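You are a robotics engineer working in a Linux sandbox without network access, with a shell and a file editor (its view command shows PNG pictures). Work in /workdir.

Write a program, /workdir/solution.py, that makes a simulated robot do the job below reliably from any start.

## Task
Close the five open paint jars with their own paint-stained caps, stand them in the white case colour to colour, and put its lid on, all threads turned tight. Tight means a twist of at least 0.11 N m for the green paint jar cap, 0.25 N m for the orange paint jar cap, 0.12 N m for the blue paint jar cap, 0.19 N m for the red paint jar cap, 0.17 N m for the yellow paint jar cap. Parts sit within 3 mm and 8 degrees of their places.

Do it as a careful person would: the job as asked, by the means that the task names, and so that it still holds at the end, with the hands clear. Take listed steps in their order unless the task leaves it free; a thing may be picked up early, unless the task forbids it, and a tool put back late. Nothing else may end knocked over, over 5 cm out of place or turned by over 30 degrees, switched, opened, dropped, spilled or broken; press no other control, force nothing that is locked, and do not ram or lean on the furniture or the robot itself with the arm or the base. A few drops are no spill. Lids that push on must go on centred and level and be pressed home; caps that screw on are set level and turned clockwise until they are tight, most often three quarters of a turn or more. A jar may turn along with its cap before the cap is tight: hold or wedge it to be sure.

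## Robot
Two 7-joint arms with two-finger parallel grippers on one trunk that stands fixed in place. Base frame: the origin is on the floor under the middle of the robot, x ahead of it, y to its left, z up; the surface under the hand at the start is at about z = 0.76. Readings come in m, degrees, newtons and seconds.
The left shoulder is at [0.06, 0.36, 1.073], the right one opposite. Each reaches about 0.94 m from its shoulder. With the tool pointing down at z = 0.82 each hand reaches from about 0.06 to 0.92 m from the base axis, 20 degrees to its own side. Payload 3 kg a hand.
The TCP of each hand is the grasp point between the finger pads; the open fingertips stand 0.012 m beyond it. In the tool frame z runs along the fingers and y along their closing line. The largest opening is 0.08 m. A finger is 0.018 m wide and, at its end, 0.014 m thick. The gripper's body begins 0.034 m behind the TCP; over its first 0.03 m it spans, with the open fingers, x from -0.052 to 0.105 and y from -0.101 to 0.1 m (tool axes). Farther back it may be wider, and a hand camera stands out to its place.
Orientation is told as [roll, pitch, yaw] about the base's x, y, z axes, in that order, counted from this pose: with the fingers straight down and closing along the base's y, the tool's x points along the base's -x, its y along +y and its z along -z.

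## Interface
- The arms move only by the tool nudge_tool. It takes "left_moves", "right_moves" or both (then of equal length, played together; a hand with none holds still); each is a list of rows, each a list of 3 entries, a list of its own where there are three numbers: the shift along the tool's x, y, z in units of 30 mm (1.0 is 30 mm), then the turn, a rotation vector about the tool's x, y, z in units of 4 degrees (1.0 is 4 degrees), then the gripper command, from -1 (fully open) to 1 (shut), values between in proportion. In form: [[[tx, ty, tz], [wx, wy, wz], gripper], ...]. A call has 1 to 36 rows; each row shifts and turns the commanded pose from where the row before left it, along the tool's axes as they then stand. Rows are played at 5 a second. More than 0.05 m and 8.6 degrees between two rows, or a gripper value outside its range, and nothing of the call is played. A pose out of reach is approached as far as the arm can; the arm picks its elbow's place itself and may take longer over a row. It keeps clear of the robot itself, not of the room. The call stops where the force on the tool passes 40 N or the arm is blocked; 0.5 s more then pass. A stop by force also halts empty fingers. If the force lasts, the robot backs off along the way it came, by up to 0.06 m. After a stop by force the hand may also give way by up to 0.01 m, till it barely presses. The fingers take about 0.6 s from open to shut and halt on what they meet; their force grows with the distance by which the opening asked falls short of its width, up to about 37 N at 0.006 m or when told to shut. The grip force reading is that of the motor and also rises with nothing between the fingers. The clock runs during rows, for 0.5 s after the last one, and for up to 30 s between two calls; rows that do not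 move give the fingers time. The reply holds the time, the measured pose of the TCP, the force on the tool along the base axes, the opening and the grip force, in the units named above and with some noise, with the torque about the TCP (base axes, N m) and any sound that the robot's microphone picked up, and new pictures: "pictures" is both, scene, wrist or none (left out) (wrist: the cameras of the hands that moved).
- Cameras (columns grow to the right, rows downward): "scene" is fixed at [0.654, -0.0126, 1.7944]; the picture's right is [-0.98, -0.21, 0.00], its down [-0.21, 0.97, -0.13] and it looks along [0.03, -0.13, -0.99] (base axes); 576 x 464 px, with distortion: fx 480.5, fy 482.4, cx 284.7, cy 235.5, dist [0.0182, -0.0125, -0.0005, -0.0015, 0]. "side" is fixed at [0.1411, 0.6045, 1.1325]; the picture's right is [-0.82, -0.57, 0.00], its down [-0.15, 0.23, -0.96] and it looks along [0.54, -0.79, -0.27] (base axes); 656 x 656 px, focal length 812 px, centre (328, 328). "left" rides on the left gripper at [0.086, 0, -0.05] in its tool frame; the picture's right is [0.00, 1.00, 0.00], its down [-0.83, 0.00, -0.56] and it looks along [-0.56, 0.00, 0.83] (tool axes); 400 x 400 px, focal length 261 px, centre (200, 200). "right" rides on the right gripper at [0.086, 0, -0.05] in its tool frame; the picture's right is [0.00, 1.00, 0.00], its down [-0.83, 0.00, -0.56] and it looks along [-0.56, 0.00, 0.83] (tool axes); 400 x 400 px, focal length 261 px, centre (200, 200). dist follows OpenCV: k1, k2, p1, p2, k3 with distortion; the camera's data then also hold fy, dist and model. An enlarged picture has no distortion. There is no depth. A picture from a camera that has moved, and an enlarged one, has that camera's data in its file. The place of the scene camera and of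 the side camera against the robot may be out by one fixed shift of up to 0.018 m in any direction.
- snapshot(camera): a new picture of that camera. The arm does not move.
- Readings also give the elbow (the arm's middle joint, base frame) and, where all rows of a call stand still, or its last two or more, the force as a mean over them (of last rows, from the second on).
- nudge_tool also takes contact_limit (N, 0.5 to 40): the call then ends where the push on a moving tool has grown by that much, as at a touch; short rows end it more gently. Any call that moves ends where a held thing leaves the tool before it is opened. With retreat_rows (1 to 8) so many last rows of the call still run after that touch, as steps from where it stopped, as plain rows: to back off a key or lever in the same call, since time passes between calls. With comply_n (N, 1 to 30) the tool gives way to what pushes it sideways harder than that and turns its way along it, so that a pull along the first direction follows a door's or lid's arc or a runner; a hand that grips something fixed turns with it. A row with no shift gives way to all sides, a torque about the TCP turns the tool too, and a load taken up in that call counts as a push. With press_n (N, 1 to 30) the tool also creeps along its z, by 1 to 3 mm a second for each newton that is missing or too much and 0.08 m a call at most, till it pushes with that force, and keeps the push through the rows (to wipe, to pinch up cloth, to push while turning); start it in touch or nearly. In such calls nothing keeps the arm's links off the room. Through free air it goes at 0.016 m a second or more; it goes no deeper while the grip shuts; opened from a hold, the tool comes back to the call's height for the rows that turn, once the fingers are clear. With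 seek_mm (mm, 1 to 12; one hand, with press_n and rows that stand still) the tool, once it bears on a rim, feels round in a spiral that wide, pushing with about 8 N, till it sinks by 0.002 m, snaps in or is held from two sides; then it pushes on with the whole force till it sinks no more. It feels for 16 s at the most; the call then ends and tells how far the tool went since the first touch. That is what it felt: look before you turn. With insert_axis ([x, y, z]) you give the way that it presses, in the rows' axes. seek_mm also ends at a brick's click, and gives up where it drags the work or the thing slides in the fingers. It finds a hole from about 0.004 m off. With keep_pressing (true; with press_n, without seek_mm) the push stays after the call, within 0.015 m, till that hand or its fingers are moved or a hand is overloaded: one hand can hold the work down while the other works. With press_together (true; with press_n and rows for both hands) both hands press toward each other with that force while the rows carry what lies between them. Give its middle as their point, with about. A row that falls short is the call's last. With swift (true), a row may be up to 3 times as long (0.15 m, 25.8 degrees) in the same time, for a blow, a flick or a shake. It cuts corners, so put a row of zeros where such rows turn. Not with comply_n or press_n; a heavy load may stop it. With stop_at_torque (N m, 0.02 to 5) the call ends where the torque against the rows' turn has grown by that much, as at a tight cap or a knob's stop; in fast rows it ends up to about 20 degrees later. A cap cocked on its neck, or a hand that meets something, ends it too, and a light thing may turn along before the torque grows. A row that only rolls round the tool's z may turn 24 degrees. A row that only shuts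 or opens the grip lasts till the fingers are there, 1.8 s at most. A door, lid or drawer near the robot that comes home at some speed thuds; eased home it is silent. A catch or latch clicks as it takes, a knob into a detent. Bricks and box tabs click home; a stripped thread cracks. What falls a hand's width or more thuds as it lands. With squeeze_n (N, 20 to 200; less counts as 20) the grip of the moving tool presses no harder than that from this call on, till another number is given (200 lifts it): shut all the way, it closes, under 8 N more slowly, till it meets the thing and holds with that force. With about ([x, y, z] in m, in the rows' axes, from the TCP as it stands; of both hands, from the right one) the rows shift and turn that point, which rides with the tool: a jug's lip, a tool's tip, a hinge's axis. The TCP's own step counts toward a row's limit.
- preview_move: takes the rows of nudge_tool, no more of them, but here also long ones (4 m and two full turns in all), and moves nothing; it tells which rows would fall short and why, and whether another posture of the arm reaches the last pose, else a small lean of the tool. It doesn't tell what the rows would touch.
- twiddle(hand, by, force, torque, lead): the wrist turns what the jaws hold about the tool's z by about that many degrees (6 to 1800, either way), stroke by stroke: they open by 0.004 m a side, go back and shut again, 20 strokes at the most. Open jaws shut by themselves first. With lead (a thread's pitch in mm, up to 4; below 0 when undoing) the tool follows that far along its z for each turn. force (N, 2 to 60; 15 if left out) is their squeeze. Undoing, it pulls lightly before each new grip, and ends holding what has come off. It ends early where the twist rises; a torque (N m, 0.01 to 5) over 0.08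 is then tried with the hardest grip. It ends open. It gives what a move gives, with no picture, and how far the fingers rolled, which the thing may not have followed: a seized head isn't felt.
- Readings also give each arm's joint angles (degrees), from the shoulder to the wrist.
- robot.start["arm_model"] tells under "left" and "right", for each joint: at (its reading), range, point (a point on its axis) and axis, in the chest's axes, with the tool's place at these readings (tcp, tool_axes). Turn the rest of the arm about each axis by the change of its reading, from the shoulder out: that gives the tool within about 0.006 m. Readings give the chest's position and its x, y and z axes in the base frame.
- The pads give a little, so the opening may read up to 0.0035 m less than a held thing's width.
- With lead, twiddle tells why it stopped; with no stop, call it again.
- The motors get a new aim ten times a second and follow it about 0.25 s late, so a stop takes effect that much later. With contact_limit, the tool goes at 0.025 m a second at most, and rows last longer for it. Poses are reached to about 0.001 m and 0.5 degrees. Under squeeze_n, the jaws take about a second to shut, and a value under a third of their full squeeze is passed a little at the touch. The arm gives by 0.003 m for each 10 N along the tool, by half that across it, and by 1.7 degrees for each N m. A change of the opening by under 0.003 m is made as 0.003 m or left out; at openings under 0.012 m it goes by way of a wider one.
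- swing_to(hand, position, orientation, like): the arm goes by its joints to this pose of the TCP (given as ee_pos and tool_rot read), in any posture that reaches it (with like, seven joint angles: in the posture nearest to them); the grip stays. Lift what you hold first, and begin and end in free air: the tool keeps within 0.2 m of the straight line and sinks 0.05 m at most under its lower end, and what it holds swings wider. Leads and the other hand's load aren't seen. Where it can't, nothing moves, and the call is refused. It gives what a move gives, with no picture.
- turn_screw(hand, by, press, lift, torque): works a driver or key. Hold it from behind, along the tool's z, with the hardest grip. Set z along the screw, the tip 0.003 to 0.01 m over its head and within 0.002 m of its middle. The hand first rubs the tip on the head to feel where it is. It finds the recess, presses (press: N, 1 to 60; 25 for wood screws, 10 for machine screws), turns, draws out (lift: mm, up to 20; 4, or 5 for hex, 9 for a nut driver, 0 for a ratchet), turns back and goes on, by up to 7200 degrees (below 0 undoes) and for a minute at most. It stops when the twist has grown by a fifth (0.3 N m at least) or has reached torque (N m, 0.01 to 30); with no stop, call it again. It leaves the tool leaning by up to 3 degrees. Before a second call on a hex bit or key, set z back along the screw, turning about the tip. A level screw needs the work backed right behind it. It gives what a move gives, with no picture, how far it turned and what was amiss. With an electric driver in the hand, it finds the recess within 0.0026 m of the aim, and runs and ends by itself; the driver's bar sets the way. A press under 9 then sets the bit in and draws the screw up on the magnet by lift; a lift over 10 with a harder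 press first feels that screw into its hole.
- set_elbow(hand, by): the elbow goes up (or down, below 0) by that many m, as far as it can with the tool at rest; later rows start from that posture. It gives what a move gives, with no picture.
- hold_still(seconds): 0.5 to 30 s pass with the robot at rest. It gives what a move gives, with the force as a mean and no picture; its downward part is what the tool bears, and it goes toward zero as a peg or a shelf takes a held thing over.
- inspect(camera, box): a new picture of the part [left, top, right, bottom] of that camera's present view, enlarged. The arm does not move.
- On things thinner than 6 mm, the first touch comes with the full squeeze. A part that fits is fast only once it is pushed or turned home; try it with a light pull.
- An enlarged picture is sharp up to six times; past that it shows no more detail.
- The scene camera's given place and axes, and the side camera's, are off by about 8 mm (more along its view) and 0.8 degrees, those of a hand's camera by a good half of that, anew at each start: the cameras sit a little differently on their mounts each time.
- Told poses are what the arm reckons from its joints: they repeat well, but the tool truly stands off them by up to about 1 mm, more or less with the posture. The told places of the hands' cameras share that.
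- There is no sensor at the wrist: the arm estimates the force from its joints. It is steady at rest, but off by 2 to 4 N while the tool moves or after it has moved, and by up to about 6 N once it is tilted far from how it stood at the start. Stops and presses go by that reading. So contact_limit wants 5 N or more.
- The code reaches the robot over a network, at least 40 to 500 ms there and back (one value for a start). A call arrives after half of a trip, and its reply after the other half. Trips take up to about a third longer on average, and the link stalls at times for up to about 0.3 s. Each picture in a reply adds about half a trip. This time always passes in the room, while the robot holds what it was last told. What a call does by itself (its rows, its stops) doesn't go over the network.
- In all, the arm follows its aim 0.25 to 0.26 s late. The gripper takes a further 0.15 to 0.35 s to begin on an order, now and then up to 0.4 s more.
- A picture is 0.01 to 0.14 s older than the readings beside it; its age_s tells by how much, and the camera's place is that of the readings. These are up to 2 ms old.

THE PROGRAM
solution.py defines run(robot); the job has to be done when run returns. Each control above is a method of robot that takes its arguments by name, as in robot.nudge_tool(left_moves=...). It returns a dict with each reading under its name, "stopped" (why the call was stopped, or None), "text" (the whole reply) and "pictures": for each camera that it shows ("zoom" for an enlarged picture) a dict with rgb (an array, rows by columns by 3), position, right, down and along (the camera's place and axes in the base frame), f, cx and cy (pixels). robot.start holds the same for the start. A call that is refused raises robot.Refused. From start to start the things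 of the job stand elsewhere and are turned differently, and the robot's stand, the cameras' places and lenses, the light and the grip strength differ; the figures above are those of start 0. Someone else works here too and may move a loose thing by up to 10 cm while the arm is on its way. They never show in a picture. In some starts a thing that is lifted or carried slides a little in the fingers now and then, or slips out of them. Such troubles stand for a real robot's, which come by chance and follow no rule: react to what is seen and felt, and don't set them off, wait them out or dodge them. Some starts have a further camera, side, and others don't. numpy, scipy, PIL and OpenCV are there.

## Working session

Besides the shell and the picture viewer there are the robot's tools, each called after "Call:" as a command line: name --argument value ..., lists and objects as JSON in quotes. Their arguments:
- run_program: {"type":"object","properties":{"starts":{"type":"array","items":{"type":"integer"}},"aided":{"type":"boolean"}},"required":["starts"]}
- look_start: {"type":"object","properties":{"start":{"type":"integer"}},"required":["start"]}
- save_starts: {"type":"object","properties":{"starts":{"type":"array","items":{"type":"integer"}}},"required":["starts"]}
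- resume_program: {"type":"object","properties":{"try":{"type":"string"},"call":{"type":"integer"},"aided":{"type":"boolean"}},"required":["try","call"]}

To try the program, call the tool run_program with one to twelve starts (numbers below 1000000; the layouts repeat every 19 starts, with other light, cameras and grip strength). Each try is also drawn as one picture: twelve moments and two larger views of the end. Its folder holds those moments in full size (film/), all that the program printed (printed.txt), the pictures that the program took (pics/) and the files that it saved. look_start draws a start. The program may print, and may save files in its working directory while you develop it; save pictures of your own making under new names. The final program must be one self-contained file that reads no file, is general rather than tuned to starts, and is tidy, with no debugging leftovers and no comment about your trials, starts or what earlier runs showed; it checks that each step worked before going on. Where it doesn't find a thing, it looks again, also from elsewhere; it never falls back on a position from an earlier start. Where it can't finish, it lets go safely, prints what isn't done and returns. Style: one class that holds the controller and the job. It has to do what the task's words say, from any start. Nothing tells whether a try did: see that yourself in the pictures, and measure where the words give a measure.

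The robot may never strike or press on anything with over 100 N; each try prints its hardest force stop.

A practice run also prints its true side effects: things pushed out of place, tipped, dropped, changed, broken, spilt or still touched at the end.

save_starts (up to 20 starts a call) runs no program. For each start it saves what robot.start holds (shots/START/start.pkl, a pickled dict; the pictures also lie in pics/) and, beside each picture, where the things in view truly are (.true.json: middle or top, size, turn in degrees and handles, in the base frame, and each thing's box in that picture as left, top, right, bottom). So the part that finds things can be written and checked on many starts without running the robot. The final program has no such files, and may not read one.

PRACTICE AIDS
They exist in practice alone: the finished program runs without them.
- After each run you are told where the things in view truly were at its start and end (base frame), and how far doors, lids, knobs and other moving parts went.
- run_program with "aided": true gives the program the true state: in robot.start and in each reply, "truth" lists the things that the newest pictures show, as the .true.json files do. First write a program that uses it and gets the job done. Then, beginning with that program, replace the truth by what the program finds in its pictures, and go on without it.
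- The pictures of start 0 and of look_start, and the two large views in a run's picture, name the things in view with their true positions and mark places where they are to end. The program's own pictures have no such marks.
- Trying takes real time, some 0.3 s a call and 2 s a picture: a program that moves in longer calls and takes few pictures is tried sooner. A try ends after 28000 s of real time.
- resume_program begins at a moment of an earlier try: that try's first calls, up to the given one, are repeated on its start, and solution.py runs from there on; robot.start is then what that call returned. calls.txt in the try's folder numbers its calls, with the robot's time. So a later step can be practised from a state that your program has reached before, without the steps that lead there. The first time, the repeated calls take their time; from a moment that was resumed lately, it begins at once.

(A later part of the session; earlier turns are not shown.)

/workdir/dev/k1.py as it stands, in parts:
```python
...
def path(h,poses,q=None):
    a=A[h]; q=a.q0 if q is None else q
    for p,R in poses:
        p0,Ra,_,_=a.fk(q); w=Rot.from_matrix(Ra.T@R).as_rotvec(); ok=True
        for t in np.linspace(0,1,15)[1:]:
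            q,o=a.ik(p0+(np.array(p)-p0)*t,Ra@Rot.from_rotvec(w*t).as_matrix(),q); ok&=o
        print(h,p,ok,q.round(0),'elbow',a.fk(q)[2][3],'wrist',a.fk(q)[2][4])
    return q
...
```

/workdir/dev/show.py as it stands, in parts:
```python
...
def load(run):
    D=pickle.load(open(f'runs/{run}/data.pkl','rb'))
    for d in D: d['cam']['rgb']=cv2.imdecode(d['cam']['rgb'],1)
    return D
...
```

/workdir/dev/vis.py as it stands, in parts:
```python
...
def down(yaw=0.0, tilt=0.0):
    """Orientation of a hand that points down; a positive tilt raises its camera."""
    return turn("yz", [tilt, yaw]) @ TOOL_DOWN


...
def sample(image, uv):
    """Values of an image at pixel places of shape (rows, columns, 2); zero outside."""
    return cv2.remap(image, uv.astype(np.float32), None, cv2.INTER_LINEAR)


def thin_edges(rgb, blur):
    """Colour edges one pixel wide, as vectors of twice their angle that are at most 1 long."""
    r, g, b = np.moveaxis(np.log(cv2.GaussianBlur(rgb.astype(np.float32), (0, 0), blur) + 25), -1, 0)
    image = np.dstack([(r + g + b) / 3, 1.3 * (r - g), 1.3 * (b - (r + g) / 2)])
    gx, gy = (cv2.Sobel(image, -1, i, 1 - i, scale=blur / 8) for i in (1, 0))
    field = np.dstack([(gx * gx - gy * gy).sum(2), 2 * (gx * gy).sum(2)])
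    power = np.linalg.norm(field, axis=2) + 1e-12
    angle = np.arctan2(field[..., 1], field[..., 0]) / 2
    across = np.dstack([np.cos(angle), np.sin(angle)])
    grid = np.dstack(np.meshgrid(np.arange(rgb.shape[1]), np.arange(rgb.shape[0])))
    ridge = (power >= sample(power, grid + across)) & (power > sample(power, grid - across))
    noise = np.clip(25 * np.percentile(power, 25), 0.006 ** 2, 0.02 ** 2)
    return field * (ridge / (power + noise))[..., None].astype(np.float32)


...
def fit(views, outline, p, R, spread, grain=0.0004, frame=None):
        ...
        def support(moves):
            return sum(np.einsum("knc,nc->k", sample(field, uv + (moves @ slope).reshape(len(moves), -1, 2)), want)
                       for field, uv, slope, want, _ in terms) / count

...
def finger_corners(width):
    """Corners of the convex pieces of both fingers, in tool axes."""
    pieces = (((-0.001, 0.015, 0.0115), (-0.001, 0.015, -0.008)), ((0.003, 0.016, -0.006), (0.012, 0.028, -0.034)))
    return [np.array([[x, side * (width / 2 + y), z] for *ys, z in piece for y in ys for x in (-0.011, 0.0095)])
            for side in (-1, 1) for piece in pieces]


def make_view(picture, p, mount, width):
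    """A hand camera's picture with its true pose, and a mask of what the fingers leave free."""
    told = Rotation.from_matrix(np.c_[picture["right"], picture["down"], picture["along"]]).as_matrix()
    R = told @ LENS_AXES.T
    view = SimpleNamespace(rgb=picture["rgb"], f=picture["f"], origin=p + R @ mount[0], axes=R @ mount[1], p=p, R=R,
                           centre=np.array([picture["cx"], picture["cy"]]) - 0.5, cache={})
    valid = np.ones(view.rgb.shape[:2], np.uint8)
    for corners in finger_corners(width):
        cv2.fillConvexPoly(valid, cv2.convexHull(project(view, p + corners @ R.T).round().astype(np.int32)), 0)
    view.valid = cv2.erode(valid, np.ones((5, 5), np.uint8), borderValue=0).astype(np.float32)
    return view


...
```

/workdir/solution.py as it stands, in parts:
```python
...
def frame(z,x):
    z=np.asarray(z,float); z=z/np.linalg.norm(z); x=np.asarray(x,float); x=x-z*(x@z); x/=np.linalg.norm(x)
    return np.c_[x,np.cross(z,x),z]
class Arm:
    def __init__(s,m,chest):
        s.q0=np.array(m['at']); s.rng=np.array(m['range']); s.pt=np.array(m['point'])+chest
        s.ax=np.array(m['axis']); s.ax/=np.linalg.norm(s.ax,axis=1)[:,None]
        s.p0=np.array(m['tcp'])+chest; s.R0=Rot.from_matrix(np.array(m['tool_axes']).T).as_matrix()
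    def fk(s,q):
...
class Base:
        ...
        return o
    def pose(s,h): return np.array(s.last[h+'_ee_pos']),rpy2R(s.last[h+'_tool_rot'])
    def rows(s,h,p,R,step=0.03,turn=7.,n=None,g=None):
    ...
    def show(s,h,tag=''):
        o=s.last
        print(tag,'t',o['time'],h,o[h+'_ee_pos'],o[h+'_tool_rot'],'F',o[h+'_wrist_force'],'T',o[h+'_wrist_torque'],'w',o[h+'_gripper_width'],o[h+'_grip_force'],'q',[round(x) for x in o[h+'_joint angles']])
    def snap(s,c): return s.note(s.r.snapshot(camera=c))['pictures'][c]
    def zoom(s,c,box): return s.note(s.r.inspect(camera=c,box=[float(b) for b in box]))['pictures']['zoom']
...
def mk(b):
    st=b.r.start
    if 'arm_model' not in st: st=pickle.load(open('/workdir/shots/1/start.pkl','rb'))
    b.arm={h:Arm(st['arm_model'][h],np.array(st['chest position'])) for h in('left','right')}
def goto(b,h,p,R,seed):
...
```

```bash
cd /workdir && grep -h -E "lid touch|pressed" runs/012_start*/printed.txt | awk '{printf "%s %s | ", $1, $NF} END {print ""}'; for k in "on jar" "screwed" "in well" " set \[" ; do echo "$k"; grep -h -E "$k" runs/012_start*/printed.txt | sed 's/\].*//' | awk '{print $NF}' | sort -n | awk '{a[NR]=$1} END {print a[1],a[int(NR/10)],a[int(NR/2)],a[int(NR*0.9)],a[NR]}'; done; cut -c1-110 runs/013_start0/log.txt; grep -h -B3 -A1 "tilt [3-9] " runs/012_start3/printed.txt | head -12
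```

```text
lid 0.8034] | pressed 0.8032] | lid 0.8032] | pressed 0.8033] | lid 0.8034] | pressed 0.8033] | lid 0.8032] | pressed ] | lid ] | pressed 0.8028] | lid 0.8028] | pressed 0.8026] | lid 0.8033] | pressed 0.8031] | lid 0.8031] | pressed 0.8028] | lid 0.8033] | pressed 0.8031] | 
on jar
0.8046 0.8048 0.8055 0.8061 8.047e-01
screwed
0.8023 0.8026 0.8034 0.8038 8.023e-01
in well
0.8028 0.8031 0.8038 0.8045 0.8049
 set \[
0. 0. 0.00000000e+00 0.7752 0.7789
start yawR 70.10 yawL -0.00 TR -0.05+-0.02 TL 0.38+-0.01 F [0.9, -0.9, -0.3] (338.0, -98.0, -76.0) None []
open yawR 70.10 yawL -0.00 TR -0.05+-0.00 TL 0.40+-0.01 F [0.4, -0.8, 0.2] (338.0, -98.0, -76.0) None []
wound yawR 145.20 yawL -0.00 TR -0.14+-0.01 TL 0.39+-0.01 F [1.9, -0.4, 0.3] (337.0, -99.0, -76.0) None []
gripped yawR 145.20 yawL -0.02 TR -0.05+-0.01 TL 0.38+-0.01 F [2.4, 0.5, 0.5] (337.0, -99.0, -76.0) None []
t10 yawR 135.44 yawL -0.24 TR 0.16+-0.00 TL 0.17+-0.02 F [1.9, 3.3, -0.6] 0 None []
t10 yawR 125.30 yawL 0.02 TR 0.14+-0.00 TL 0.29+-0.01 F [2.2, 3.3, -1.3] (353.0, -99.0, -92.0) None []
t10 yawR 115.70 yawL -0.34 TR 0.21+-0.01 TL 0.15+-0.01 F [1.8, 5.7, -1.3] 0 None []
t10 yawR 105.10 yawL -0.16 TR 0.03+-0.01 TL 0.38+-0.02 F [1.2, 2.3, -1.8] (10.0, -99.0, -109.0) None []
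t10 yawR 95.00 yawL 0.00 TR -0.07+-0.00 TL 0.59+-0.01 F [1.6, 1.0, 0.3] 0 None []
t10 yawR 85.40 yawL -0.24 TR 0.26+-0.01 TL 0.36+-0.02 F [3.3, 0.5, -2.1] (29.0, -99.0, -128.0) None []
t5 yawR 80.30 yawL -0.26 TR 0.10+-0.01 TL 0.37+-0.01 F [4.0, 0.8, -0.4] (34.0, -99.0, -133.0) None []
t5 yawR 75.36 yawL -0.16 TR 0.05+-0.01 TL 0.35+-0.00 F [2.3, 1.3, -1.6] (39.0, -99.0, -138.0) None []
t5 yawR 70.10 yawL -0.08 TR 0.10+-0.01 TL 0.31+-0.02 F [0.9, 3.2, -0.8] (44.0, -99.0, -143.0) None []
t5 yawR 65.10 yawL -0.16 TR 0.07+-0.01 TL 0.31+-0.01 F [-0.9, 1.2, -1.9] (49.0, -99.0, -148.0) None []
t5 yawR 60.50 yawL -0.34 TR 0.21+-0.01 TL 0.30+-0.01 F [1.1, 1.3, -2.5] (54.0, -99.0, -153.0) None []
t5 yawR 55.60 yawL -0.50 TR 0.13+-0.00 TL 0.21+-0.00 F [1.9, 0.5, -2.4] (56.0, -100.0, -156.0) None []
t5 yawR 50.32 yawL -0.46 TR 0.21+-0.01 TL 0.29+-0.02 F [1.3, 1.4, -1.1] (57.0, -100.0, -157.0) None []
t5 yawR 45.60 yawL -0.38 TR 0.02+-0.01 TL 0.41+-0.02 F [1.6, 2.6, -2.1] (56.0, -100.0, -156.0) None []
t5 yawR 40.38 yawL -0.12 TR -0.01+-0.02 TL 0.47+-0.01 F [4.7, 2.3, -1.0] (56.0, -100.0, -156.0) None []
t5 yawR 35.50 yawL -0.48 TR 0.11+-0.01 TL 0.33+-0.01 F [6.3, 3.4, -2.5] (58.0, -100.0, -158.0) None []
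t5 yawR 30.84 yawL -0.70 TR 0.34+-0.02 TL 0.21+-0.02 F [4.6, 2.9, -3.7] (60.0, -100.0, -160.0) None []
t5 yawR 25.60 yawL -0.56 TR 0.32+-0.03 TL 0.31+-0.03 F [5.1, 2.2, -2.0] (61.0, -100.0, -161.0) None []
open yawR 25.10 yawL -0.00 TR -0.03+-0.00 TL 0.67+-0.01 F [2.3, 0.7, -1.9] (60.0, -100.0, -160.0) None []
wound yawR 100.20 yawL -0.00 TR -0.05+-0.00 TL 0.66+-0.01 F [0.6, 0.0, -1.2] (60.0, -100.0, -160.0) None []
gripped hard yawR 100.20 yawL -0.00 TR -0.00+-0.01 TL 0.59+-0.00 F [2.7, 0.1, -0.8] (60.0, -100.0, -160.0) Non
t5 yawR 95.84 yawL -0.60 TR 0.30+-0.01 TL 0.16+-0.02 F [1.7, -1.8, 0.4] (61.0, -101.0, -162.0) None []
t5 yawR 90.88 yawL -0.94 TR 0.38+-0.01 TL 0.15+-0.02 F [0.4, -1.6, -0.7] (64.0, -102.0, -166.0) None []
t5 yawR 86.28 yawL -1.08 TR 0.65+-0.02 TL -0.14+-0.02 F [1.1, -1.7, -1.2] (66.0, -103.0, -169.0) None []
t5 yawR 81.12 yawL -1.08 TR 0.64+-0.02 TL -0.11+-0.02 F [1.5, -1.1, -2.3] (66.0, -104.0, -170.0) None []
t5 yawR 76.24 yawL -0.92 TR 0.52+-0.01 TL 0.01+-0.01 F [1.9, 0.6, -0.6] (68.0, -104.0, -172.0) None []
t5 yawR 71.02 yawL -0.76 TR 0.41+-0.01 TL 0.16+-0.02 F [1.8, 0.1, 0.3] (71.0, -104.0, -175.0) None []
t5 yawR 65.90 yawL -0.82 TR 0.43+-0.01 TL 0.02+-0.01 F [1.8, 1.2, -1.0] (72.0, -104.0, -176.0) None []
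t5 yawR 61.04 yawL -0.80 TR 0.27+-0.00 TL 0.05+-0.01 F [2.0, 0.3, -1.3] (73.0, -104.0, -177.0) None []
open yawR 60.00 yawL -0.00 TR -0.09+-0.00 TL 0.48+-0.00 F [1.2, 0.1, -1.0] (71.0, -104.0, -175.0) None []
```

```bash
cd /workdir && cat > dev/top.py <<'E'
"""Close five paint jars with their own caps, stand them in their case and put its lid on.

Everything is found with the hand cameras, by laying outline models on the edges in their pictures.
The right hand takes a cap, the left hand turns it over, and the right hand screws it on. The left
hand then holds the jar while the right one tightens the cap. Each step is checked by sight or touch;
after a mishap the hands put down what they hold, the parts are found anew and the step is repeated.
"""
import colorsys
import itertools
from types import SimpleNamespace

import cv2
import numpy as np
from scipy import fft, ndimage
from scipy.optimize import linear_sum_assignment
from scipy.spatial.transform import Rotation

TWIST = dict(red=0.19, orange=0.25, yellow=0.17, green=0.11, blue=0.12)  # N m that count as tight
HUE = dict(red=0, orange=9, yellow=38, green=106, blue=238)
CAP_RADIUS = dict(red=0.015, orange=0.015, yellow=0.015, green=0.015, blue=0.0165)
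CAP_HEIGHT = 0.012
CLOSED_HEIGHT = 0.0417
THREAD_PITCH = 0.0027
WELLS = 0.038 * np.arange(-2, 3)  # along the case
WELL_FLOOR = 0.004
LID_SEAT = 0.006
TABLE = 0.76

SIDE = dict(left=1, right=-1)
UP = np.array([0.0, 0.0, 1.0])
TOOL_DOWN = np.diag([-1.0, 1.0, -1.0])
LENS = np.array([0.086, 0.0, -0.05])
LENS_AXES = Rotation.from_euler("xyz", [-34.2, 0, 90], degrees=True).as_matrix()
WRIST_GIVE = 1.7  # degrees for each N m
GENTLE, HARD = 20, 200  # squeeze, N
CRUISE = TABLE + 0.15


# ---------------------------------------------------------------- geometry

def turn(axes, degrees):
    return Rotation.from_euler(axes, degrees, degrees=True).as_matrix()


def down(yaw=0.0, tilt=0.0):
    """Orientation of a hand that points down; a positive tilt raises its camera."""
    return turn("yz", [tilt, yaw]) @ TOOL_DOWN


def wrap(angle, period=360):
    return (angle + period / 2) % period - period / 2


def at(place, z):
    return np.array([place[0], place[1], z])


def distance(a, b):
    return np.hypot(a[0] - b[0], a[1] - b[1])


def heading(R):
    return np.degrees(np.arctan2(R[1, 0], R[0, 0]))


def turn_between(A, B):
    return Rotation.from_matrix(A.T @ B).as_rotvec(degrees=True)


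def box_points(x, y, z, step):
    axes = [np.linspace(low, high, max(2, int((high - low) / step) + 1)) for low, high in (x, y, z)]
    points = np.array(list(itertools.product(*axes)))
    return points[(np.isclose(points, points.min(0)) | np.isclose(points, points.max(0))).any(1)]


def body_points():
    """Surface points of the gripper's body, wrist and camera, in tool axes."""
    bar = box_points((-0.02, 0.02), (-0.102, 0.102), (-0.09, -0.034), 0.01)
    bar[:, 0] *= 1 + 6.4 * (-0.034 - bar[:, 2])
    return np.vstack([bar, box_points((-0.054, -0.03), (-0.02, 0.02), (-0.086, -0.048), 0.012),
                      box_points((0.07, 0.104), (-0.015, 0.015), (-0.085, -0.05), 0.012)])


def finger_points(width):
    finger = box_points((-0.009, 0.009), (0, 0.014), (-0.034, 0.012), 0.0045)
    finger[:, 1] = width / 2 + finger[:, 1] * (1 + 33 * np.maximum(-0.008 - finger[:, 2], 0))
    return np.vstack([finger, finger * [1, -1, 1]])


def gap(points, thing):
    """How far each point is from a thing that stands on the table; below zero inside it."""
    shape = model(thing)
    local = (points - thing.p) @ thing.R
    beside = np.linalg.norm(np.maximum(np.abs(local[..., :2]) - shape.core, 0), axis=-1) - shape.radius
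    return np.maximum(beside, local[..., 2] - shape.height)


def table_grid(middle, half, step):
    offsets = np.arange(-half, half, step)
    return np.stack(np.meshgrid(middle[0] + offsets, middle[1] + offsets, TABLE), -1)[:, :, 0]


# ---------------------------------------------------------------- outline models
# An outline is an array with one row of place and direction for each of its points.

def segment(a, b, count=20):
    a, b = np.array(a, float), np.array(b, float)
    return np.c_[np.linspace(a, b, count), np.tile((b - a) / np.linalg.norm(b - a), (count, 1))]


def arc(radius, z, middle=0.0, half=np.pi, count=48, x=0.0):
    t = middle + np.linspace(-half, half, max(3, int(count * half / np.pi)), endpoint=half < np.pi)
    return np.c_[x + radius * np.cos(t), radius * np.sin(t), z + 0 * t, -np.sin(t), np.cos(t), 0 * t]


def oblong(a, b, z):
    return np.vstack([segment((-a, s * b, z), (a, s * b, z), 32) for s in (-1, 1)]
                     + [segment((s * a, -b, z), (s * a, b, z), 32) for s in (-1, 1)])


def facing(eye, radius):
    """Middle and half width (radians) of the side of an upright cylinder that faces the eye."""
    return np.arctan2(eye[1], eye[0]), np.arccos(min(1.0, radius / (np.hypot(*eye[:2]) + 1e-9)))


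def wall(eye, radius, low, high):
    """The two side lines of an upright cylinder."""
    middle, half = facing(eye, radius)
    if half < 0.5:
        return np.zeros((0, 6))
    feet = [radius * np.array([np.cos(t), np.sin(t)]) for t in (middle - half, middle + half)]
    return np.vstack([segment(at(xy, low), at(xy, high), int((high - low) / 0.002)) for xy in feet])


def jar_body(eye):
    side = facing(eye, 0.015)
    return [arc(0.0149, 0.002, *side), arc(0.0145, 0.0256, *side, count=24), wall(eye, 0.015, 0.003, 0.024)]


def cap_side(eye, radius, z):
    return [arc(radius - 0.0002, z, *facing(eye, radius)), wall(eye, radius - 0.0002, z + 0.001, z + 0.011)]


def lid_mouth(eye):
    mouth = oblong(0.102, 0.0265, 0.0)
    outward = np.sign(mouth[:, :3]) * mouth[:, [4, 3, 5]]
    return [mouth[((eye - mouth[:, :3]) * outward).sum(1) > 0]]


def model(thing):
    """The shape of a thing, with the origin under its middle.

    `parts` are level pieces of its outline that show from all sides, `sides(eye)` gives the rest.
    `paint` is the height and the range of radii where its colour shows."""
    def quarters(z, *radii):
        return [np.vstack(pieces) for pieces in zip(*[np.split(arc(r, z), 4) for r in radii])]

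    r = CAP_RADIUS.get(thing.colour, 0.015)
    shape = dict(radius=r, core=(0, 0), yaws=[0], paint=None, least=0.5, sides=lambda eye: [])
    if thing.kind == "cap, mouth up":
        shape.update(height=CAP_HEIGHT, parts=quarters(CAP_HEIGHT, r - 0.0004, r - 0.0016), paint=(0.003, 0.001, 0.005),
                     sides=lambda eye: cap_side(eye, r - 0.0005, 0))
    elif thing.kind == "cap":
        shape.update(height=CAP_HEIGHT, parts=quarters(CAP_HEIGHT, r - 0.0011), sides=lambda eye: cap_side(eye, r, 0))
    elif thing.kind == "open jar":
        shape.update(height=0.038, radius=0.015, parts=quarters(0.038, 0.0095, 0.0114), paint=(0.038, 0.003, 0.011),
                     sides=lambda eye: jar_body(eye) + [arc(0.0121, 0.034, *facing(eye, 0.012))])
    elif thing.kind == "closed jar":
        shape.update(height=CLOSED_HEIGHT, parts=quarters(CLOSED_HEIGHT, r - 0.0011), least=0.45,
                     sides=lambda eye: jar_body(eye) + cap_side(eye, r, CLOSED_HEIGHT - CAP_HEIGHT))
    elif thing.kind == "well":
        shape.update(height=0.018, parts=quarters(0.018, 0.0159, 0.0182), paint=(0.018, 0.0166, 0.0175), least=0.45)
    else:
        shape.update(radius=0.005, core=(0.097, 0.0215), yaws=np.arange(0, 180, 3), least=0.35)
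        if thing.kind == "lid":
            shape.update(height=0.044, parts=np.split(oblong(0.102, 0.0265, 0.0437), 4), sides=lid_mouth)
        else:
            tops = {x: arc(CAP_RADIUS[colour] - 0.0008, WELL_FLOOR + CLOSED_HEIGHT, x=x) for x, colour in thing.filled.items()}
            shape.update(height=0.046 if tops else 0.018, parts=[tops.get(x, arc(0.018, 0.018, x=x)) for x in WELLS])
    shape = SimpleNamespace(**shape)
    shape.outline = lambda eye: np.vstack(shape.parts + shape.sides(eye))
    return shape


def make_thing(kind, colour=None, p=None, R=np.eye(3), **more):
    return SimpleNamespace(kind=kind, colour=colour, p=p, R=R, **more)


def altered(thing, **changes):
    return SimpleNamespace(**{**vars(thing), **changes})


# ---------------------------------------------------------------- pictures

def project(view, points):
    d = (points - view.origin) @ view.axes
    return view.centre + view.f * d[..., :2] / np.maximum(d[..., 2:], 1e-3)


def sample(image, uv):
    """Values of an image at pixel places of shape (rows, columns, 2); zero outside."""
    return cv2.remap(image, uv.astype(np.float32), None, cv2.INTER_LINEAR)


def finger_pieces(width):
    """Corners of the convex pieces of both fingers, in tool axes."""
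    pieces = (((-0.001, 0.015, 0.0115), (-0.001, 0.015, -0.008)), ((0.003, 0.016, -0.006), (0.012, 0.028, -0.034)))
    return [np.array([[x, side * (width / 2 + y), z] for *ys, z in piece for y in ys for x in (-0.011, 0.0095)])
            for side in (-1, 1) for piece in pieces]


def make_view(shot, camera):
    """A hand camera's picture with its true pose, and a mask of what the fingers leave free."""
    picture, p, width = shot
    told = Rotation.from_matrix(np.c_[picture["right"], picture["down"], picture["along"]]).as_matrix()
    R = told @ LENS_AXES.T
    view = SimpleNamespace(rgb=picture["rgb"], f=picture["f"], centre=np.array([picture["cx"], picture["cy"]]) - 0.5,
                           origin=p + R @ camera.place, axes=R @ camera.axes, white=camera.white, cache={})
    valid = np.ones(view.rgb.shape[:2], np.uint8)
    for corners in finger_pieces(width):
        cv2.fillConvexPoly(valid, cv2.convexHull(project(view, p + corners @ R.T).round().astype(np.int32)), 0)
    view.valid = cv2.erode(valid, np.ones((5, 5), np.uint8), borderValue=0).astype(np.float32)
    return view


def thin_edges(rgb, blur):
    """Colour edges one pixel wide, as vectors of twice their angle that are at most 1 long."""
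    r, g, b = np.moveaxis(np.log(cv2.GaussianBlur(rgb.astype(np.float32), (0, 0), blur) + 25), -1, 0)
    image = np.dstack([(r + g + b) / 3, 1.3 * (r - g), 1.3 * (b - (r + g) / 2)])
    gx, gy = (cv2.Sobel(image, -1, i, 1 - i, scale=blur / 8) for i in (1, 0))
    field = np.dstack([(gx * gx - gy * gy).sum(2), 2 * (gx * gy).sum(2)])
    power = np.linalg.norm(field, axis=2) + 1e-12
    angle = np.arctan2(field[..., 1], field[..., 0]) / 2
    across = np.dstack([np.cos(angle), np.sin(angle)])
    grid = np.dstack(np.meshgrid(np.arange(rgb.shape[1]), np.arange(rgb.shape[0])))
    ridge = (power >= sample(power, grid + across)) & (power > sample(power, grid - across))
    noise = np.clip(25 * np.percentile(power, 25), 0.006 ** 2, 0.02 ** 2)
    return field * (ridge / (power + noise))[..., None].astype(np.float32)


def widen(field, sigma):
    field = cv2.GaussianBlur(field, (0, 0), sigma) * np.float32(2.5 * sigma)
    return field / np.maximum(1, np.linalg.norm(field, axis=2, keepdims=True))


def edges(view, sigma):
    sigma = round(max(sigma, 0.9), 1)
    if "thin" not in view.cache:
        view.cache["thin"] = thin_edges(view.rgb, 1.0 if view.f < 500 else 1.4) * view.valid[..., None]
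    if sigma not in view.cache:
        view.cache[sigma] = widen(view.cache["thin"], sigma)
    return view.cache[sigma]


def fit(views, outline, p, R, spread, grain=0.0004, frame=np.eye(3)):
    """Lay an outline on the pictures' edges, by a random search that narrows in stages.

    outline(eye) is the outline in the model's axes, as seen from that place in those axes. `spread`
    is how far the pose may be out: three shifts (m) and three turns (degrees) in `frame`.
    Returns the place, the axes and the share of the outline that lies on edges."""
    def scorer():
        terms, shown = [], 0
        for view in views:
            shape = outline((view.origin - p) @ R)
            arm = shape[:, :3] @ R.T
            uv = project(view, p + arm)
            along = project(view, p + arm + 1e-4 * shape[:, 3:] @ R.T) - uv
            angle = 2 * np.arctan2(along[:, 1], along[:, 0])
            steps = [axis + 0 * arm for axis in frame.T] + [np.cross(axis, arm) for axis in frame.T]
            slope = np.array([project(view, p + arm + 1e-4 * step) - uv for step in steps]) / 1e-4
            field = edges(view, blur * view.f / np.linalg.norm(p - view.origin))
            terms.append((field, uv, slope.reshape(6, -1), -np.c_[np.cos(angle), np.sin(angle)]))
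            shown += sample(view.valid, uv[None]).sum()
        count = max(shown, 0.6 * sum(len(term[1]) for term in terms))
        return lambda moves: sum(np.einsum("knc,nc->k", sample(field, uv + (moves @ slope).reshape(len(moves), -1, 2)), want)
                                 for field, uv, slope, want in terms) / count

    spread = np.r_[spread[:3], np.radians(spread[3:])]
    rng = np.random.default_rng(0)
    total, width, blur = np.zeros(6), spread.copy(), max(grain, spread[:3].max() / 6)
    for stage in range(8):
        support, best = scorer(), np.zeros(6)
        for _ in range(3):
            moves = best + np.r_[np.zeros((1, 6)), rng.normal(size=(500 if stage else 2500, 6))] * width
            value = support(moves) - 0.01 * (((total + moves) / (spread + 1e-9)) ** 2).sum(1)
            elite = moves[np.argsort(value)[-12:]]
            best = elite[-1]
            width = 0.5 * width + 0.5 * np.minimum(width, np.sqrt(((elite - best) ** 2).mean(0)))
        total += best
        p, R = p + frame @ best[:3], Rotation.from_rotvec(frame @ best[3:]).as_matrix() @ R
        blur = max(grain, blur * 0.65)
        width = np.maximum(2 * width, spread * 0.3 * 0.6 ** stage)
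    return p, R, float(scorer()(np.zeros((1, 6)))[0])


def calibrate(pictures):
    """A hand camera's true pose, from the dark pads of the open fingers, and its white, from the table."""
    rgb = np.max([cv2.GaussianBlur(picture["rgb"], (0, 0), 0.5) for picture in pictures], 0)
    view = SimpleNamespace(rgb=rgb, f=pictures[0]["f"], centre=np.array([pictures[0]["cx"], pictures[0]["cy"]]) - 0.5,
                           origin=LENS, axes=LENS_AXES, valid=np.ones(rgb.shape[:2], np.float32), cache={})
    grey = rgb.mean(2).astype(np.float32)
    dark = cv2.GaussianBlur(np.clip(0.6 - grey / np.median(grey), 0, 0.2), (0, 0), 12)
    pads = np.array([[0.0057, side * 0.0425, -0.0011] for side in (-1, 1)])
    shifts = np.array(list(itertools.product(*[np.arange(-0.018, 0.018, 0.00075)] * 3)))
    darkness = sample(dark, project(view, pads + shifts[:, None]).reshape(-1, 96, 2)).reshape(-1, 2).sum(1)
    outline = np.vstack([segment((0.0084, side * 0.0405, 0.01), (0.0084, side * 0.0485, 0.01)) for side in (-1, 1)]
                        + [segment((0.0084, side * 0.0495, -0.003), (0.0084, side * 0.0495, 0.009)) for side in (-1, 1)])
    p, R, support = fit([view], lambda eye: outline, shifts[darkness.argmax()], np.eye(3),
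                        [0.0015, 0.0015, 0.0015, 0, 0, 0.5], 0.0003, LENS_AXES)
    pixels = np.concatenate([picture["rgb"].reshape(-1, 3) for picture in pictures]).astype(float)
    pixels = pixels[(pixels.max(1) < 250) & (pixels.min(1) > 70)]
    white = np.median(pixels / pixels.mean(1, keepdims=True), 0)
    return SimpleNamespace(place=(LENS - p) @ R, axes=R.T @ LENS_AXES, white=white, support=support)


def candidates(view, shape, count):
    """The likeliest places and turns of a shape on the table: all its level parts must lie on edges."""
    ray = view.axes @ np.r_[(np.array(view.rgb.shape[1::-1]) / 2 - view.centre) / view.f, 1]
    depth = (TABLE + shape.height - view.origin[2]) / ray[2]
    pixel = 1.15 * depth / view.f
    step = max(pixel, 0.0005)
    grid = table_grid(view.origin + depth * ray, min(190 * step, 280 * pixel), step)
    size = [fft.next_fast_len(len(grid) + int((shape.core[0] + 0.02) / step))] * 2
    spectra = {}
    for z in {part[0, 2] for part in shape.parts}:
        uv = project(view, grid + z * UP)
        shown = cv2.erode(sample(view.valid, uv), np.ones((5, 5)))
        field = widen(thin_edges(sample(view.rgb, uv), 0.8) * shown[..., None], 1.0)
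        spectra[z] = fft.fft2(field[..., 0] + 1j * field[..., 1], size)
    maps = []
    for yaw in shape.yaws:
        R, votes = turn("z", yaw)[:2, :2], []
        for part in shape.parts:
            column, row = np.round(part[:, :2] @ R.T / step).astype(int).T
            kernel = np.zeros(size, np.complex64)
            np.add.at(kernel, (row, column), -(part[:, 3:5] @ R.T @ [1, 1j]) ** 2 / len(part))
            votes.append(fft.ifft2(spectra[part[0, 2]] * fft.fft2(kernel).conj()).real[:len(grid), :len(grid)])
        maps.append((np.mean(votes, 0) + np.min(votes, 0)) / 2)
    score = np.max(maps, 0)
    peaks = np.argwhere((score == ndimage.maximum_filter(score, 15)) & (score > 0.18))
    peaks = sorted(map(tuple, peaks), key=lambda peak: -score[peak])[:count]
    return [(grid[peak], turn("z", shape.yaws[np.argmax([votes[peak] for votes in maps])])) for peak in peaks]


def paint_seen(view, thing):
    """Hue, saturation and brightness against the table of the paint that a thing shows."""
    z, inner, outer = model(thing).paint
    points = thing.p + np.vstack([arc(r, z, count=24)[:, :3] for r in np.linspace(inner, outer, 4)])
    rgb = np.median(sample(view.rgb, project(view, points)[None])[0], 0) / view.white
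    hue, saturation, value = colorsys.rgb_to_hsv(*rgb + 1e-3)
    return 360 * hue, saturation, value / np.percentile(view.rgb, 75)


def mismatch(paint, colour):
    """Zero where the paint is of that colour, over 1 where it is clearly not."""
    hue, saturation, value = paint
    if colour == "blue":
        return (saturation * wrap(hue - HUE[colour]) / 25) ** 2 + (max(0, value - 0.45) / 0.3) ** 2
    return (wrap(hue - HUE[colour]) / 22) ** 2 + (max(0, 0.5 - saturation) / 0.25) ** 2


def sightings(view, thing, count=8):
    """All things in a picture that are shaped like this one, the clearest first."""
    shape, found = model(thing), []
    pixel = (view.origin[2] - TABLE) / view.f
    for p, R in candidates(view, shape, count):
        p, R, support = fit([view], shape.outline, p, R, [0.002, 0.002, 0, 0, 0, 1.5 * any(shape.core)], max(0.0004, pixel))
        if support >= shape.least:
            seen = altered(thing, p=p, R=R, support=support)
            seen.paint = shape.paint and paint_seen(view, seen)
            found.append(seen)
    return sorted(found, key=lambda seen: -seen.support)


def sort_by_colour(found):
    """One thing for each colour, as far as there is one, out of sightings that may repeat each other."""
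    distinct = []
    for seen in sorted(found, key=lambda seen: -seen.support):
        if all(distance(seen.p, other.p) > 0.022 for other in distinct):
            distinct.append(seen)
    if not distinct:
        return {}
    misfit = np.array([[mismatch(seen.paint, colour) for colour in HUE] for seen in distinct])
    cost = np.where(misfit < 1, misfit - 4 * np.array([[seen.support] for seen in distinct]), 10)
    return {list(HUE)[j]: altered(distinct[i], colour=list(HUE)[j])
            for i, j in zip(*linear_sum_assignment(cost)) if misfit[i, j] < 1}


def solid_mask(view):
    """Pixels that are much darker or more colourful than the table."""
    rgb = cv2.GaussianBlur(view.rgb, (0, 0), 0.7) / view.white
    low, high = rgb.min(2), rgb.max(2)
    mask = ((low < 0.42 * np.percentile(low, 70)) | (low + 5 < 0.6 * (high + 5))).astype(np.uint8)
    return cv2.morphologyEx(mask, cv2.MORPH_CLOSE, np.ones((7, 7), np.uint8)).astype(np.float32)


def obstacle_field(views, middle, known):
    """A function that tells how far points are from what looks solid in all views, known things aside."""
    step = 0.003
    grid = table_grid(middle, 0.17, step)
    levels = np.arange(0.009, 0.13, step)
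    masks = [solid_mask(view) for view in views]
    heights = np.zeros(grid.shape[:2], np.float32)
    for z in levels:
        solid, looks = np.ones(grid.shape[:2], bool), 0
        for view, mask in zip(views, masks):
            uv = project(view, grid + z * UP)
            shown = sample(view.valid, uv) > 0.99
            solid &= ~shown | (sample(mask, uv) > 0.5)
            looks = looks + shown
        heights[solid & (looks >= 2)] = z
    for thing in known:
        heights[gap(grid, thing) < 0.007] = 0
    heights = cv2.morphologyEx(heights, cv2.MORPH_OPEN, np.ones((2, 2), np.uint8))
    layers = step * np.arange(60)
    free = (layers > heights[..., None] + 1e-4) | (heights[..., None] == 0)
    free[0, 0, 0] = False
    room = ndimage.distance_transform_edt(free) - ndimage.distance_transform_edt(~free)
    return lambda points: step * (ndimage.map_coordinates(
        room, ((points - grid[0, 0]) / step)[:, [1, 0, 2]].T, order=1, mode="nearest") - 1)


def bare_table(views, grid):
    """How far each place of a grid is from anything but bare table."""
    busy, shown = np.zeros(grid.shape[:2], bool), np.zeros(grid.shape[:2], bool)
    for view in views:
        uv = project(view, grid)
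        valid = cv2.erode(view.valid, np.ones((9, 9)))
        marks = np.linalg.norm(edges(view, 1.5), axis=2) > 0.85
        busy |= sample(marks * valid, uv) > 0.5
        shown |= sample(valid, uv) > 0.5
    return ndimage.distance_transform_edt(shown & ~busy) * distance(grid[0, 0], grid[0, 1])
E
cat > dev/job.py <<'E'


# ---------------------------------------------------------------- the robot and its job

class PaintJob:
    """Drives both arms through the job. A step that goes wrong raises RuntimeError."""

    def __init__(self, robot):
        self.robot = robot
        self.now = robot.start
        self.grip = {hand: -1.0 for hand in SIDE}
        self.camera = {hand: SimpleNamespace(place=LENS, axes=LENS_AXES, white=np.ones(3), support=0) for hand in SIDE}
        self.put_back = {}  # for each hand, the pose in which its load may be set down
        self.overviews = []
        self.jars, self.caps, self.wells = {}, {}, {}
        self.case = self.lid = self.obstacles = None
        self.tight = set()
        self.lid_on = False
        self.chest = np.array(robot.start["chest position"])
        self.arms = robot.start["arm_model"]

    # ------------------------------------------------------------ kinematics

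    def forward(self, hand, joints):
        """The tool's place and axes, and each joint's point and axis, at these joint angles."""
        arm = self.arms[hand]
        axes = np.array(arm["axis"]) / np.linalg.norm(arm["axis"], axis=1, keepdims=True)
        turns = Rotation.from_rotvec(axes * np.radians(np.subtract(joints, arm["at"]))[:, None]).as_matrix()
        R, shift, points, directions = np.eye(3), self.chest, [], []
        for point, axis, joint_turn in zip(np.array(arm["point"]), axes, turns):
            points.append(R @ point + shift)
            directions.append(R @ axis)
            shift, R = shift + R @ (point - joint_turn @ point), R @ joint_turn
        return R @ arm["tcp"] + shift, R @ np.transpose(arm["tool_axes"]), np.array(points), np.array(directions)

    def solve(self, hand, p, R, joints):
        """Joint angles near the given ones that reach the pose, or None."""
        low, high = np.transpose(self.arms[hand]["range"])
        for _ in range(60):
            place, axes, points, directions = self.forward(hand, joints)
            error = np.r_[p - place, 0.3 * Rotation.from_matrix(R @ axes.T).as_rotvec()]
            if np.linalg.norm(error) < 3e-4:
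                return np.array(joints, float)
            jacobian = np.r_[np.cross(directions, place - points).T, 0.3 * directions.T]
            change = np.degrees(jacobian.T @ np.linalg.solve(jacobian @ jacobian.T + 1e-4 * np.eye(6), error))
            joints = np.clip(joints + change * min(1, 15 / np.abs(change).max()), low + 5, high - 5)
        return None

    def shoulder(self, hand):
        return self.chest + [0.06, 0.36 * SIDE[hand], 0]

    def bearing(self, hand, p):
        offset = p - self.shoulder(hand)
        return np.degrees(np.arctan2(offset[1], offset[0]))

    def posture(self, hand, p, yaw, tilt=0):
        """Joint angles, elbow up, for a hand that points down; None if it is out of reach."""
        R = down(yaw, tilt)
        wrist = p - 0.207 * R[:, 2] - self.shoulder(hand)
        outward = wrist - R[:, 2] * (wrist @ R[:, 2])
        roll = SIDE[hand] * (yaw - self.bearing(hand, p))
        if np.linalg.norm(wrist - 0.088 * outward / np.linalg.norm(outward)) > 0.712 or not -200 < roll < 110:
            return None
        return self.solve(hand, p, R, np.array([-SIDE[hand] * self.bearing(hand, p), 25, 0, 115, 0, 40, roll]))

    def pose(self, hand):
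        return np.array(self.now[hand + "_ee_pos"]), turn("xyz", self.now[hand + "_tool_rot"]) @ TOOL_DOWN

    def angles(self, hand):
        """Yaw, counted with the wrist's whole turns, and tilt of a hand that points down."""
        R = self.pose(hand)[1]
        *joints, roll = self.now[hand + "_joint angles"]
        unrolled = self.forward(hand, joints + [0])[1]
        rough = np.degrees(np.arctan2(-unrolled[0, 1], unrolled[1, 1])) + SIDE[hand] * roll
        return rough + wrap(np.degrees(np.arctan2(-R[0, 1], R[1, 1])) - rough), np.degrees(np.arctan2(R[2, 0], -R[2, 2]))

    # ------------------------------------------------------------ motion

    def nudge(self, hand, rows, **options):
        """Play rows of shift (m) and turn (degrees) in tool axes; tells why they were stopped."""
        for first in range(0, len(rows), 36):
            moves = [[np.divide(shift, 0.03).tolist(), np.divide(rotation, 4).tolist(), self.grip[hand]]
                     for shift, rotation in rows[first:first + 36]]
            self.now = self.robot.nudge_tool(**{hand + "_moves": moves}, **options)
            if self.now["stopped"]:
                return self.now["stopped"]
        return None

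    def follow(self, hand, poses, **options):
        poses = [self.pose(hand)] + poses
        return self.nudge(hand, [((b - a) @ A, turn_between(A, B)) for (a, A), (b, B) in zip(poses, poses[1:])], **options)

    def line(self, hand, p, R, step):
        start, axes = self.pose(hand)
        rotation = turn_between(axes, axes if R is None else R)
        count = int(max(np.linalg.norm(p - start) / step, np.linalg.norm(rotation) / 7)) + 1
        return [(start + (p - start) * t, axes @ Rotation.from_rotvec(rotation * t, degrees=True).as_matrix())
                for t in np.arange(1, count + 1) / count]

    def arrive(self, hand, poses):
        """Follow poses through free air, and make sure that the hand ends at the last one."""
        p, R = poses[-1]
        for tolerance in (0.0012, 0.005):
            stopped = self.follow(hand, poses)
            if stopped:
                raise RuntimeError(f"the {hand} hand was stopped: {stopped}")
            place, axes = self.pose(hand)
            if max(np.linalg.norm(place - p), 0.0015 * np.linalg.norm(turn_between(axes, R))) < tolerance:
                return
            poses = self.line(hand, p, R, 0.03)
        raise RuntimeError(f"the {hand} hand did not reach its place")

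    def move(self, hand, p, R=None):
        self.arrive(hand, self.line(hand, p, R, 0.03))

    def travel(self, hand, p, yaw, tilt=0, height=CRUISE):
        """Go up to the given height, across while turning, and down."""
        here, goal = np.r_[self.pose(hand)[0], self.angles(hand)], np.r_[p, yaw, tilt]
        if distance(here, goal) < 0.025 and np.abs(goal - here)[3:].max() < 5:
            height = 0
        poses = []
        for corner in (np.r_[here[:2], max(here[2], height), here[3:]], np.r_[goal[:2], max(goal[2], height), goal[3:]], goal):
            count = int(np.ceil(max(np.linalg.norm((corner - here)[:3]) / 0.035, np.linalg.norm((corner - here)[3:]) / 7.3)))
            poses += [(state[:3], down(*state[3:])) for state in np.linspace(here, corner, count + 1)[1:]]
            here = corner
        self.arrive(hand, poses or [(p, down(yaw, tilt))])

    def swing(self, hand, p, R, like):
        """Change to another posture, if need be by way of a place farther up and out."""
        for outward, upward in ((0, 0), (0.05, 0.04), (0.12, 0.08), (0, 0.12)):
            place = p + [0, SIDE[hand] * outward, upward]
            joints = self.solve(hand, place, R, np.array(like, float))
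            try:
                self.now = self.robot.swing_to(
                    hand=hand, position=place.tolist(), like=[float(angle) for angle in (like if joints is None else joints)],
                    orientation=Rotation.from_matrix(R @ TOOL_DOWN).as_euler("xyz", degrees=True).tolist())
            except self.robot.Refused:
                continue
            if self.now["stopped"]:
                raise RuntimeError(f"the {hand} hand was stopped: {self.now['stopped']}")
            if upward:
                self.move(hand, p, R)
            return
        raise RuntimeError(f"the {hand} arm finds no way to its next posture")

    def swing_upright(self, hand, p, yaw):
        self.swing(hand, p, down(yaw), self.posture(hand, p, yaw))

    def park(self, hand):
        p, yaw = np.array([0.4, 0.36 * SIDE[hand], TABLE + 0.22]), 0 if hand == "left" else 70
        if self.pose(hand)[1][2, 2] > -0.6:
            self.swing_upright(hand, p, yaw)
        elif distance(self.pose(hand)[0], p) > 0.05:
            self.travel(hand, p, yaw, height=CRUISE + 0.02)

    def feel(self, hand, p, R=None):
        """Go slowly toward a place until the tool touches something; tells how far short it stopped."""
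        self.follow(hand, self.line(hand, p, R, 0.004), contact_limit=6)
        return np.linalg.norm(self.pose(hand)[0] - p)

    def lower(self, hand, p, R, tolerance=0.003):
        """Lower a load that should come to rest with the tool at p; tells whether it did."""
        for _ in range(2):
            self.feel(hand, p - 0.007 * UP, R)
            height = self.pose(hand)[0][2] - p[2]
            if height < tolerance:
                return height > -0.005
            self.move(hand, at(p, p[2] + height + 0.003), R)
        return False

    def width(self, hand):
        return self.now[hand + "_gripper_width"]

    def jaws(self, hand, width, **options):
        self.grip[hand] = float(np.clip(1 - width / 0.04, -1, 1))
        self.nudge(hand, [([0, 0, 0], [0, 0, 0])], **options)

    def clasp(self, hand, size, squeeze):
        """Shut the jaws on a thing of that size."""
        self.jaws(hand, 0, squeeze_n=squeeze)
        if not -0.005 < self.width(hand) - size < 0.003:
            self.jaws(hand, size + 0.012)
            raise RuntimeError(f"the {hand} hand did not get hold of its part")

    def holds(self, hand):
        return self.grip[hand] > 0.9 and self.width(hand) > 0.008

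    def release(self, hand, rise=0.06):
        """Open a little and draw straight up."""
        self.jaws(hand, self.width(hand) + 0.014)
        self.move(hand, self.pose(hand)[0] + rise * UP)

    # ------------------------------------------------------------ looking

    def shoot(self, hand, point=None, half=None):
        """A picture of a hand's camera: the whole view, or enlarged to `half` m round a point."""
        p, R = self.pose(hand)
        if point is None:
            return self.robot.snapshot(camera=hand)["pictures"][hand], p, self.width(hand)
        whole = self.robot_view[hand]
        d = ((point - p) @ R - self.camera[hand].place) @ self.camera[hand].axes
        size = np.array(whole["rgb"].shape[1::-1])
        reach = np.clip(whole["f"] * half / d[2], size.min() / 12, size.min() / 2 - 1)
        middle = np.clip([whole["cx"], whole["cy"]] + whole["f"] * d[:2] / d[2], reach, size - reach)
        return self.robot.inspect(camera=hand, box=np.r_[middle - reach, middle + reach].tolist())["pictures"]["zoom"], p, self.width(hand)

    @property
    def robot_view(self):
        return self.robot.start["pictures"]

    def look(self, hand, point=None, half=None):
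        return make_view(self.shoot(hand, point, half), self.camera[hand])

    def aim(self, hand, point, span, attitudes):
        """Point the camera at a place from `span` m away, with the first yaw and tilt that can be reached."""
        for yaw, tilt in attitudes:
            p = point - down(yaw, tilt) @ (span * LENS_AXES[:, 2] + LENS)
            if self.posture(hand, p, yaw, tilt) is not None:
                self.travel(hand, p, yaw, tilt, CRUISE + 0.02)
                return True
        return False

    def sweep(self, hand, spot, yaw):
        """Picture the table round a spot: one whole view, then four enlarged ones."""
        if not self.aim(hand, spot, 0.37, [(yaw, 25), (yaw, 12), (yaw, 0), (0, 0)]):
            return []
        return [self.shoot(hand)] + [self.shoot(hand, spot + [x, y, 0.015], 0.1) for x in (-0.07, 0.07) for y in (-0.07, 0.07)]

    @staticmethod
    def spots(hand, shift=0.0):
        """Middles of the squares that cover a hand's share of the table."""
        squares = [(0.52, 0.22), (0.8, 0.22)] if hand == "left" else [(0.52, -0.34), (0.52, -0.06), (0.8, -0.06), (0.8, -0.34)]
        return [np.array([x + shift, y + shift, TABLE]) for x, y in squares]

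    def known(self, *but):
        things = [*self.jars.values(), *self.caps.values(), self.case, self.lid]
        return [thing for thing in things if thing is not None and not any(thing is other for other in but)]

    def is_new(self, seen, thing=None):
        """Whether a sighting is none of the other things that are known."""
        return all(gap(seen.p, other) > 0.003 for other in self.known(thing))

    def survey(self):
        """Find all parts; while some are missing, look again from other places."""
        pictures = {hand: [self.robot_view[hand]] for hand in SIDE}
        jars, caps, cases, lids = [], [], [], []
        for shift, yaw in ((0, 0), (0.06, 30), (-0.07, -30)):
            for hand in SIDE:
                sweeps = [shots for shots in (self.sweep(hand, spot, yaw) for spot in self.spots(hand, shift)) if shots]
                if hand == "left" or shift:
                    self.park(hand)
                pictures[hand] += [shots[0][0] for shots in sweeps]
                self.camera[hand] = max(self.camera[hand], calibrate(pictures[hand]), key=lambda camera: camera.support)
                for shots in sweeps:
                    whole, *tiles = [make_view(shot, self.camera[hand]) for shot in shots]
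                    self.overviews.append(whole)
                    cases += sightings(whole, make_thing("case", filled={}), 1)
                    lids += sightings(whole, make_thing("lid"), 3)
                    for tile in tiles:
                        jars += sightings(tile, make_thing("open jar"))
                        caps += [seen for size in ("red", "blue") for seen in sightings(tile, make_thing("cap, mouth up", size))]
            self.jars, self.caps, self.lid = {}, {}, None
            self.case = max(cases, key=lambda seen: seen.support, default=None)
            self.jars = sort_by_colour(filter(self.is_new, jars))
            self.caps = sort_by_colour(filter(self.is_new, caps))
            self.lid = max(filter(self.is_new, lids), key=lambda seen: seen.support, default=None)
            if len(self.known()) == 2 * len(HUE) + 2 and min(camera.support for camera in self.camera.values()) > 0.6:
                return
            self.park("right")

    def matches(self, view, thing, count=8):
        return [seen for seen in sightings(view, thing, count) if not seen.paint or mismatch(seen.paint, thing.colour) < 1]

    def search(self, thing, kinds):
        """Find a thing anew, in one of these kinds: round its last place first, then all over the table."""
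        nearest = "left" if thing.p[1] > 0.12 else "right"
        places = [(nearest, at(thing.p, TABLE), yaw) for yaw in (0, -60 * SIDE[nearest])]
        places += sorted(((hand, spot, 0) for hand in SIDE for spot in self.spots(hand, -0.05)), key=lambda place: distance(place[1], thing.p))
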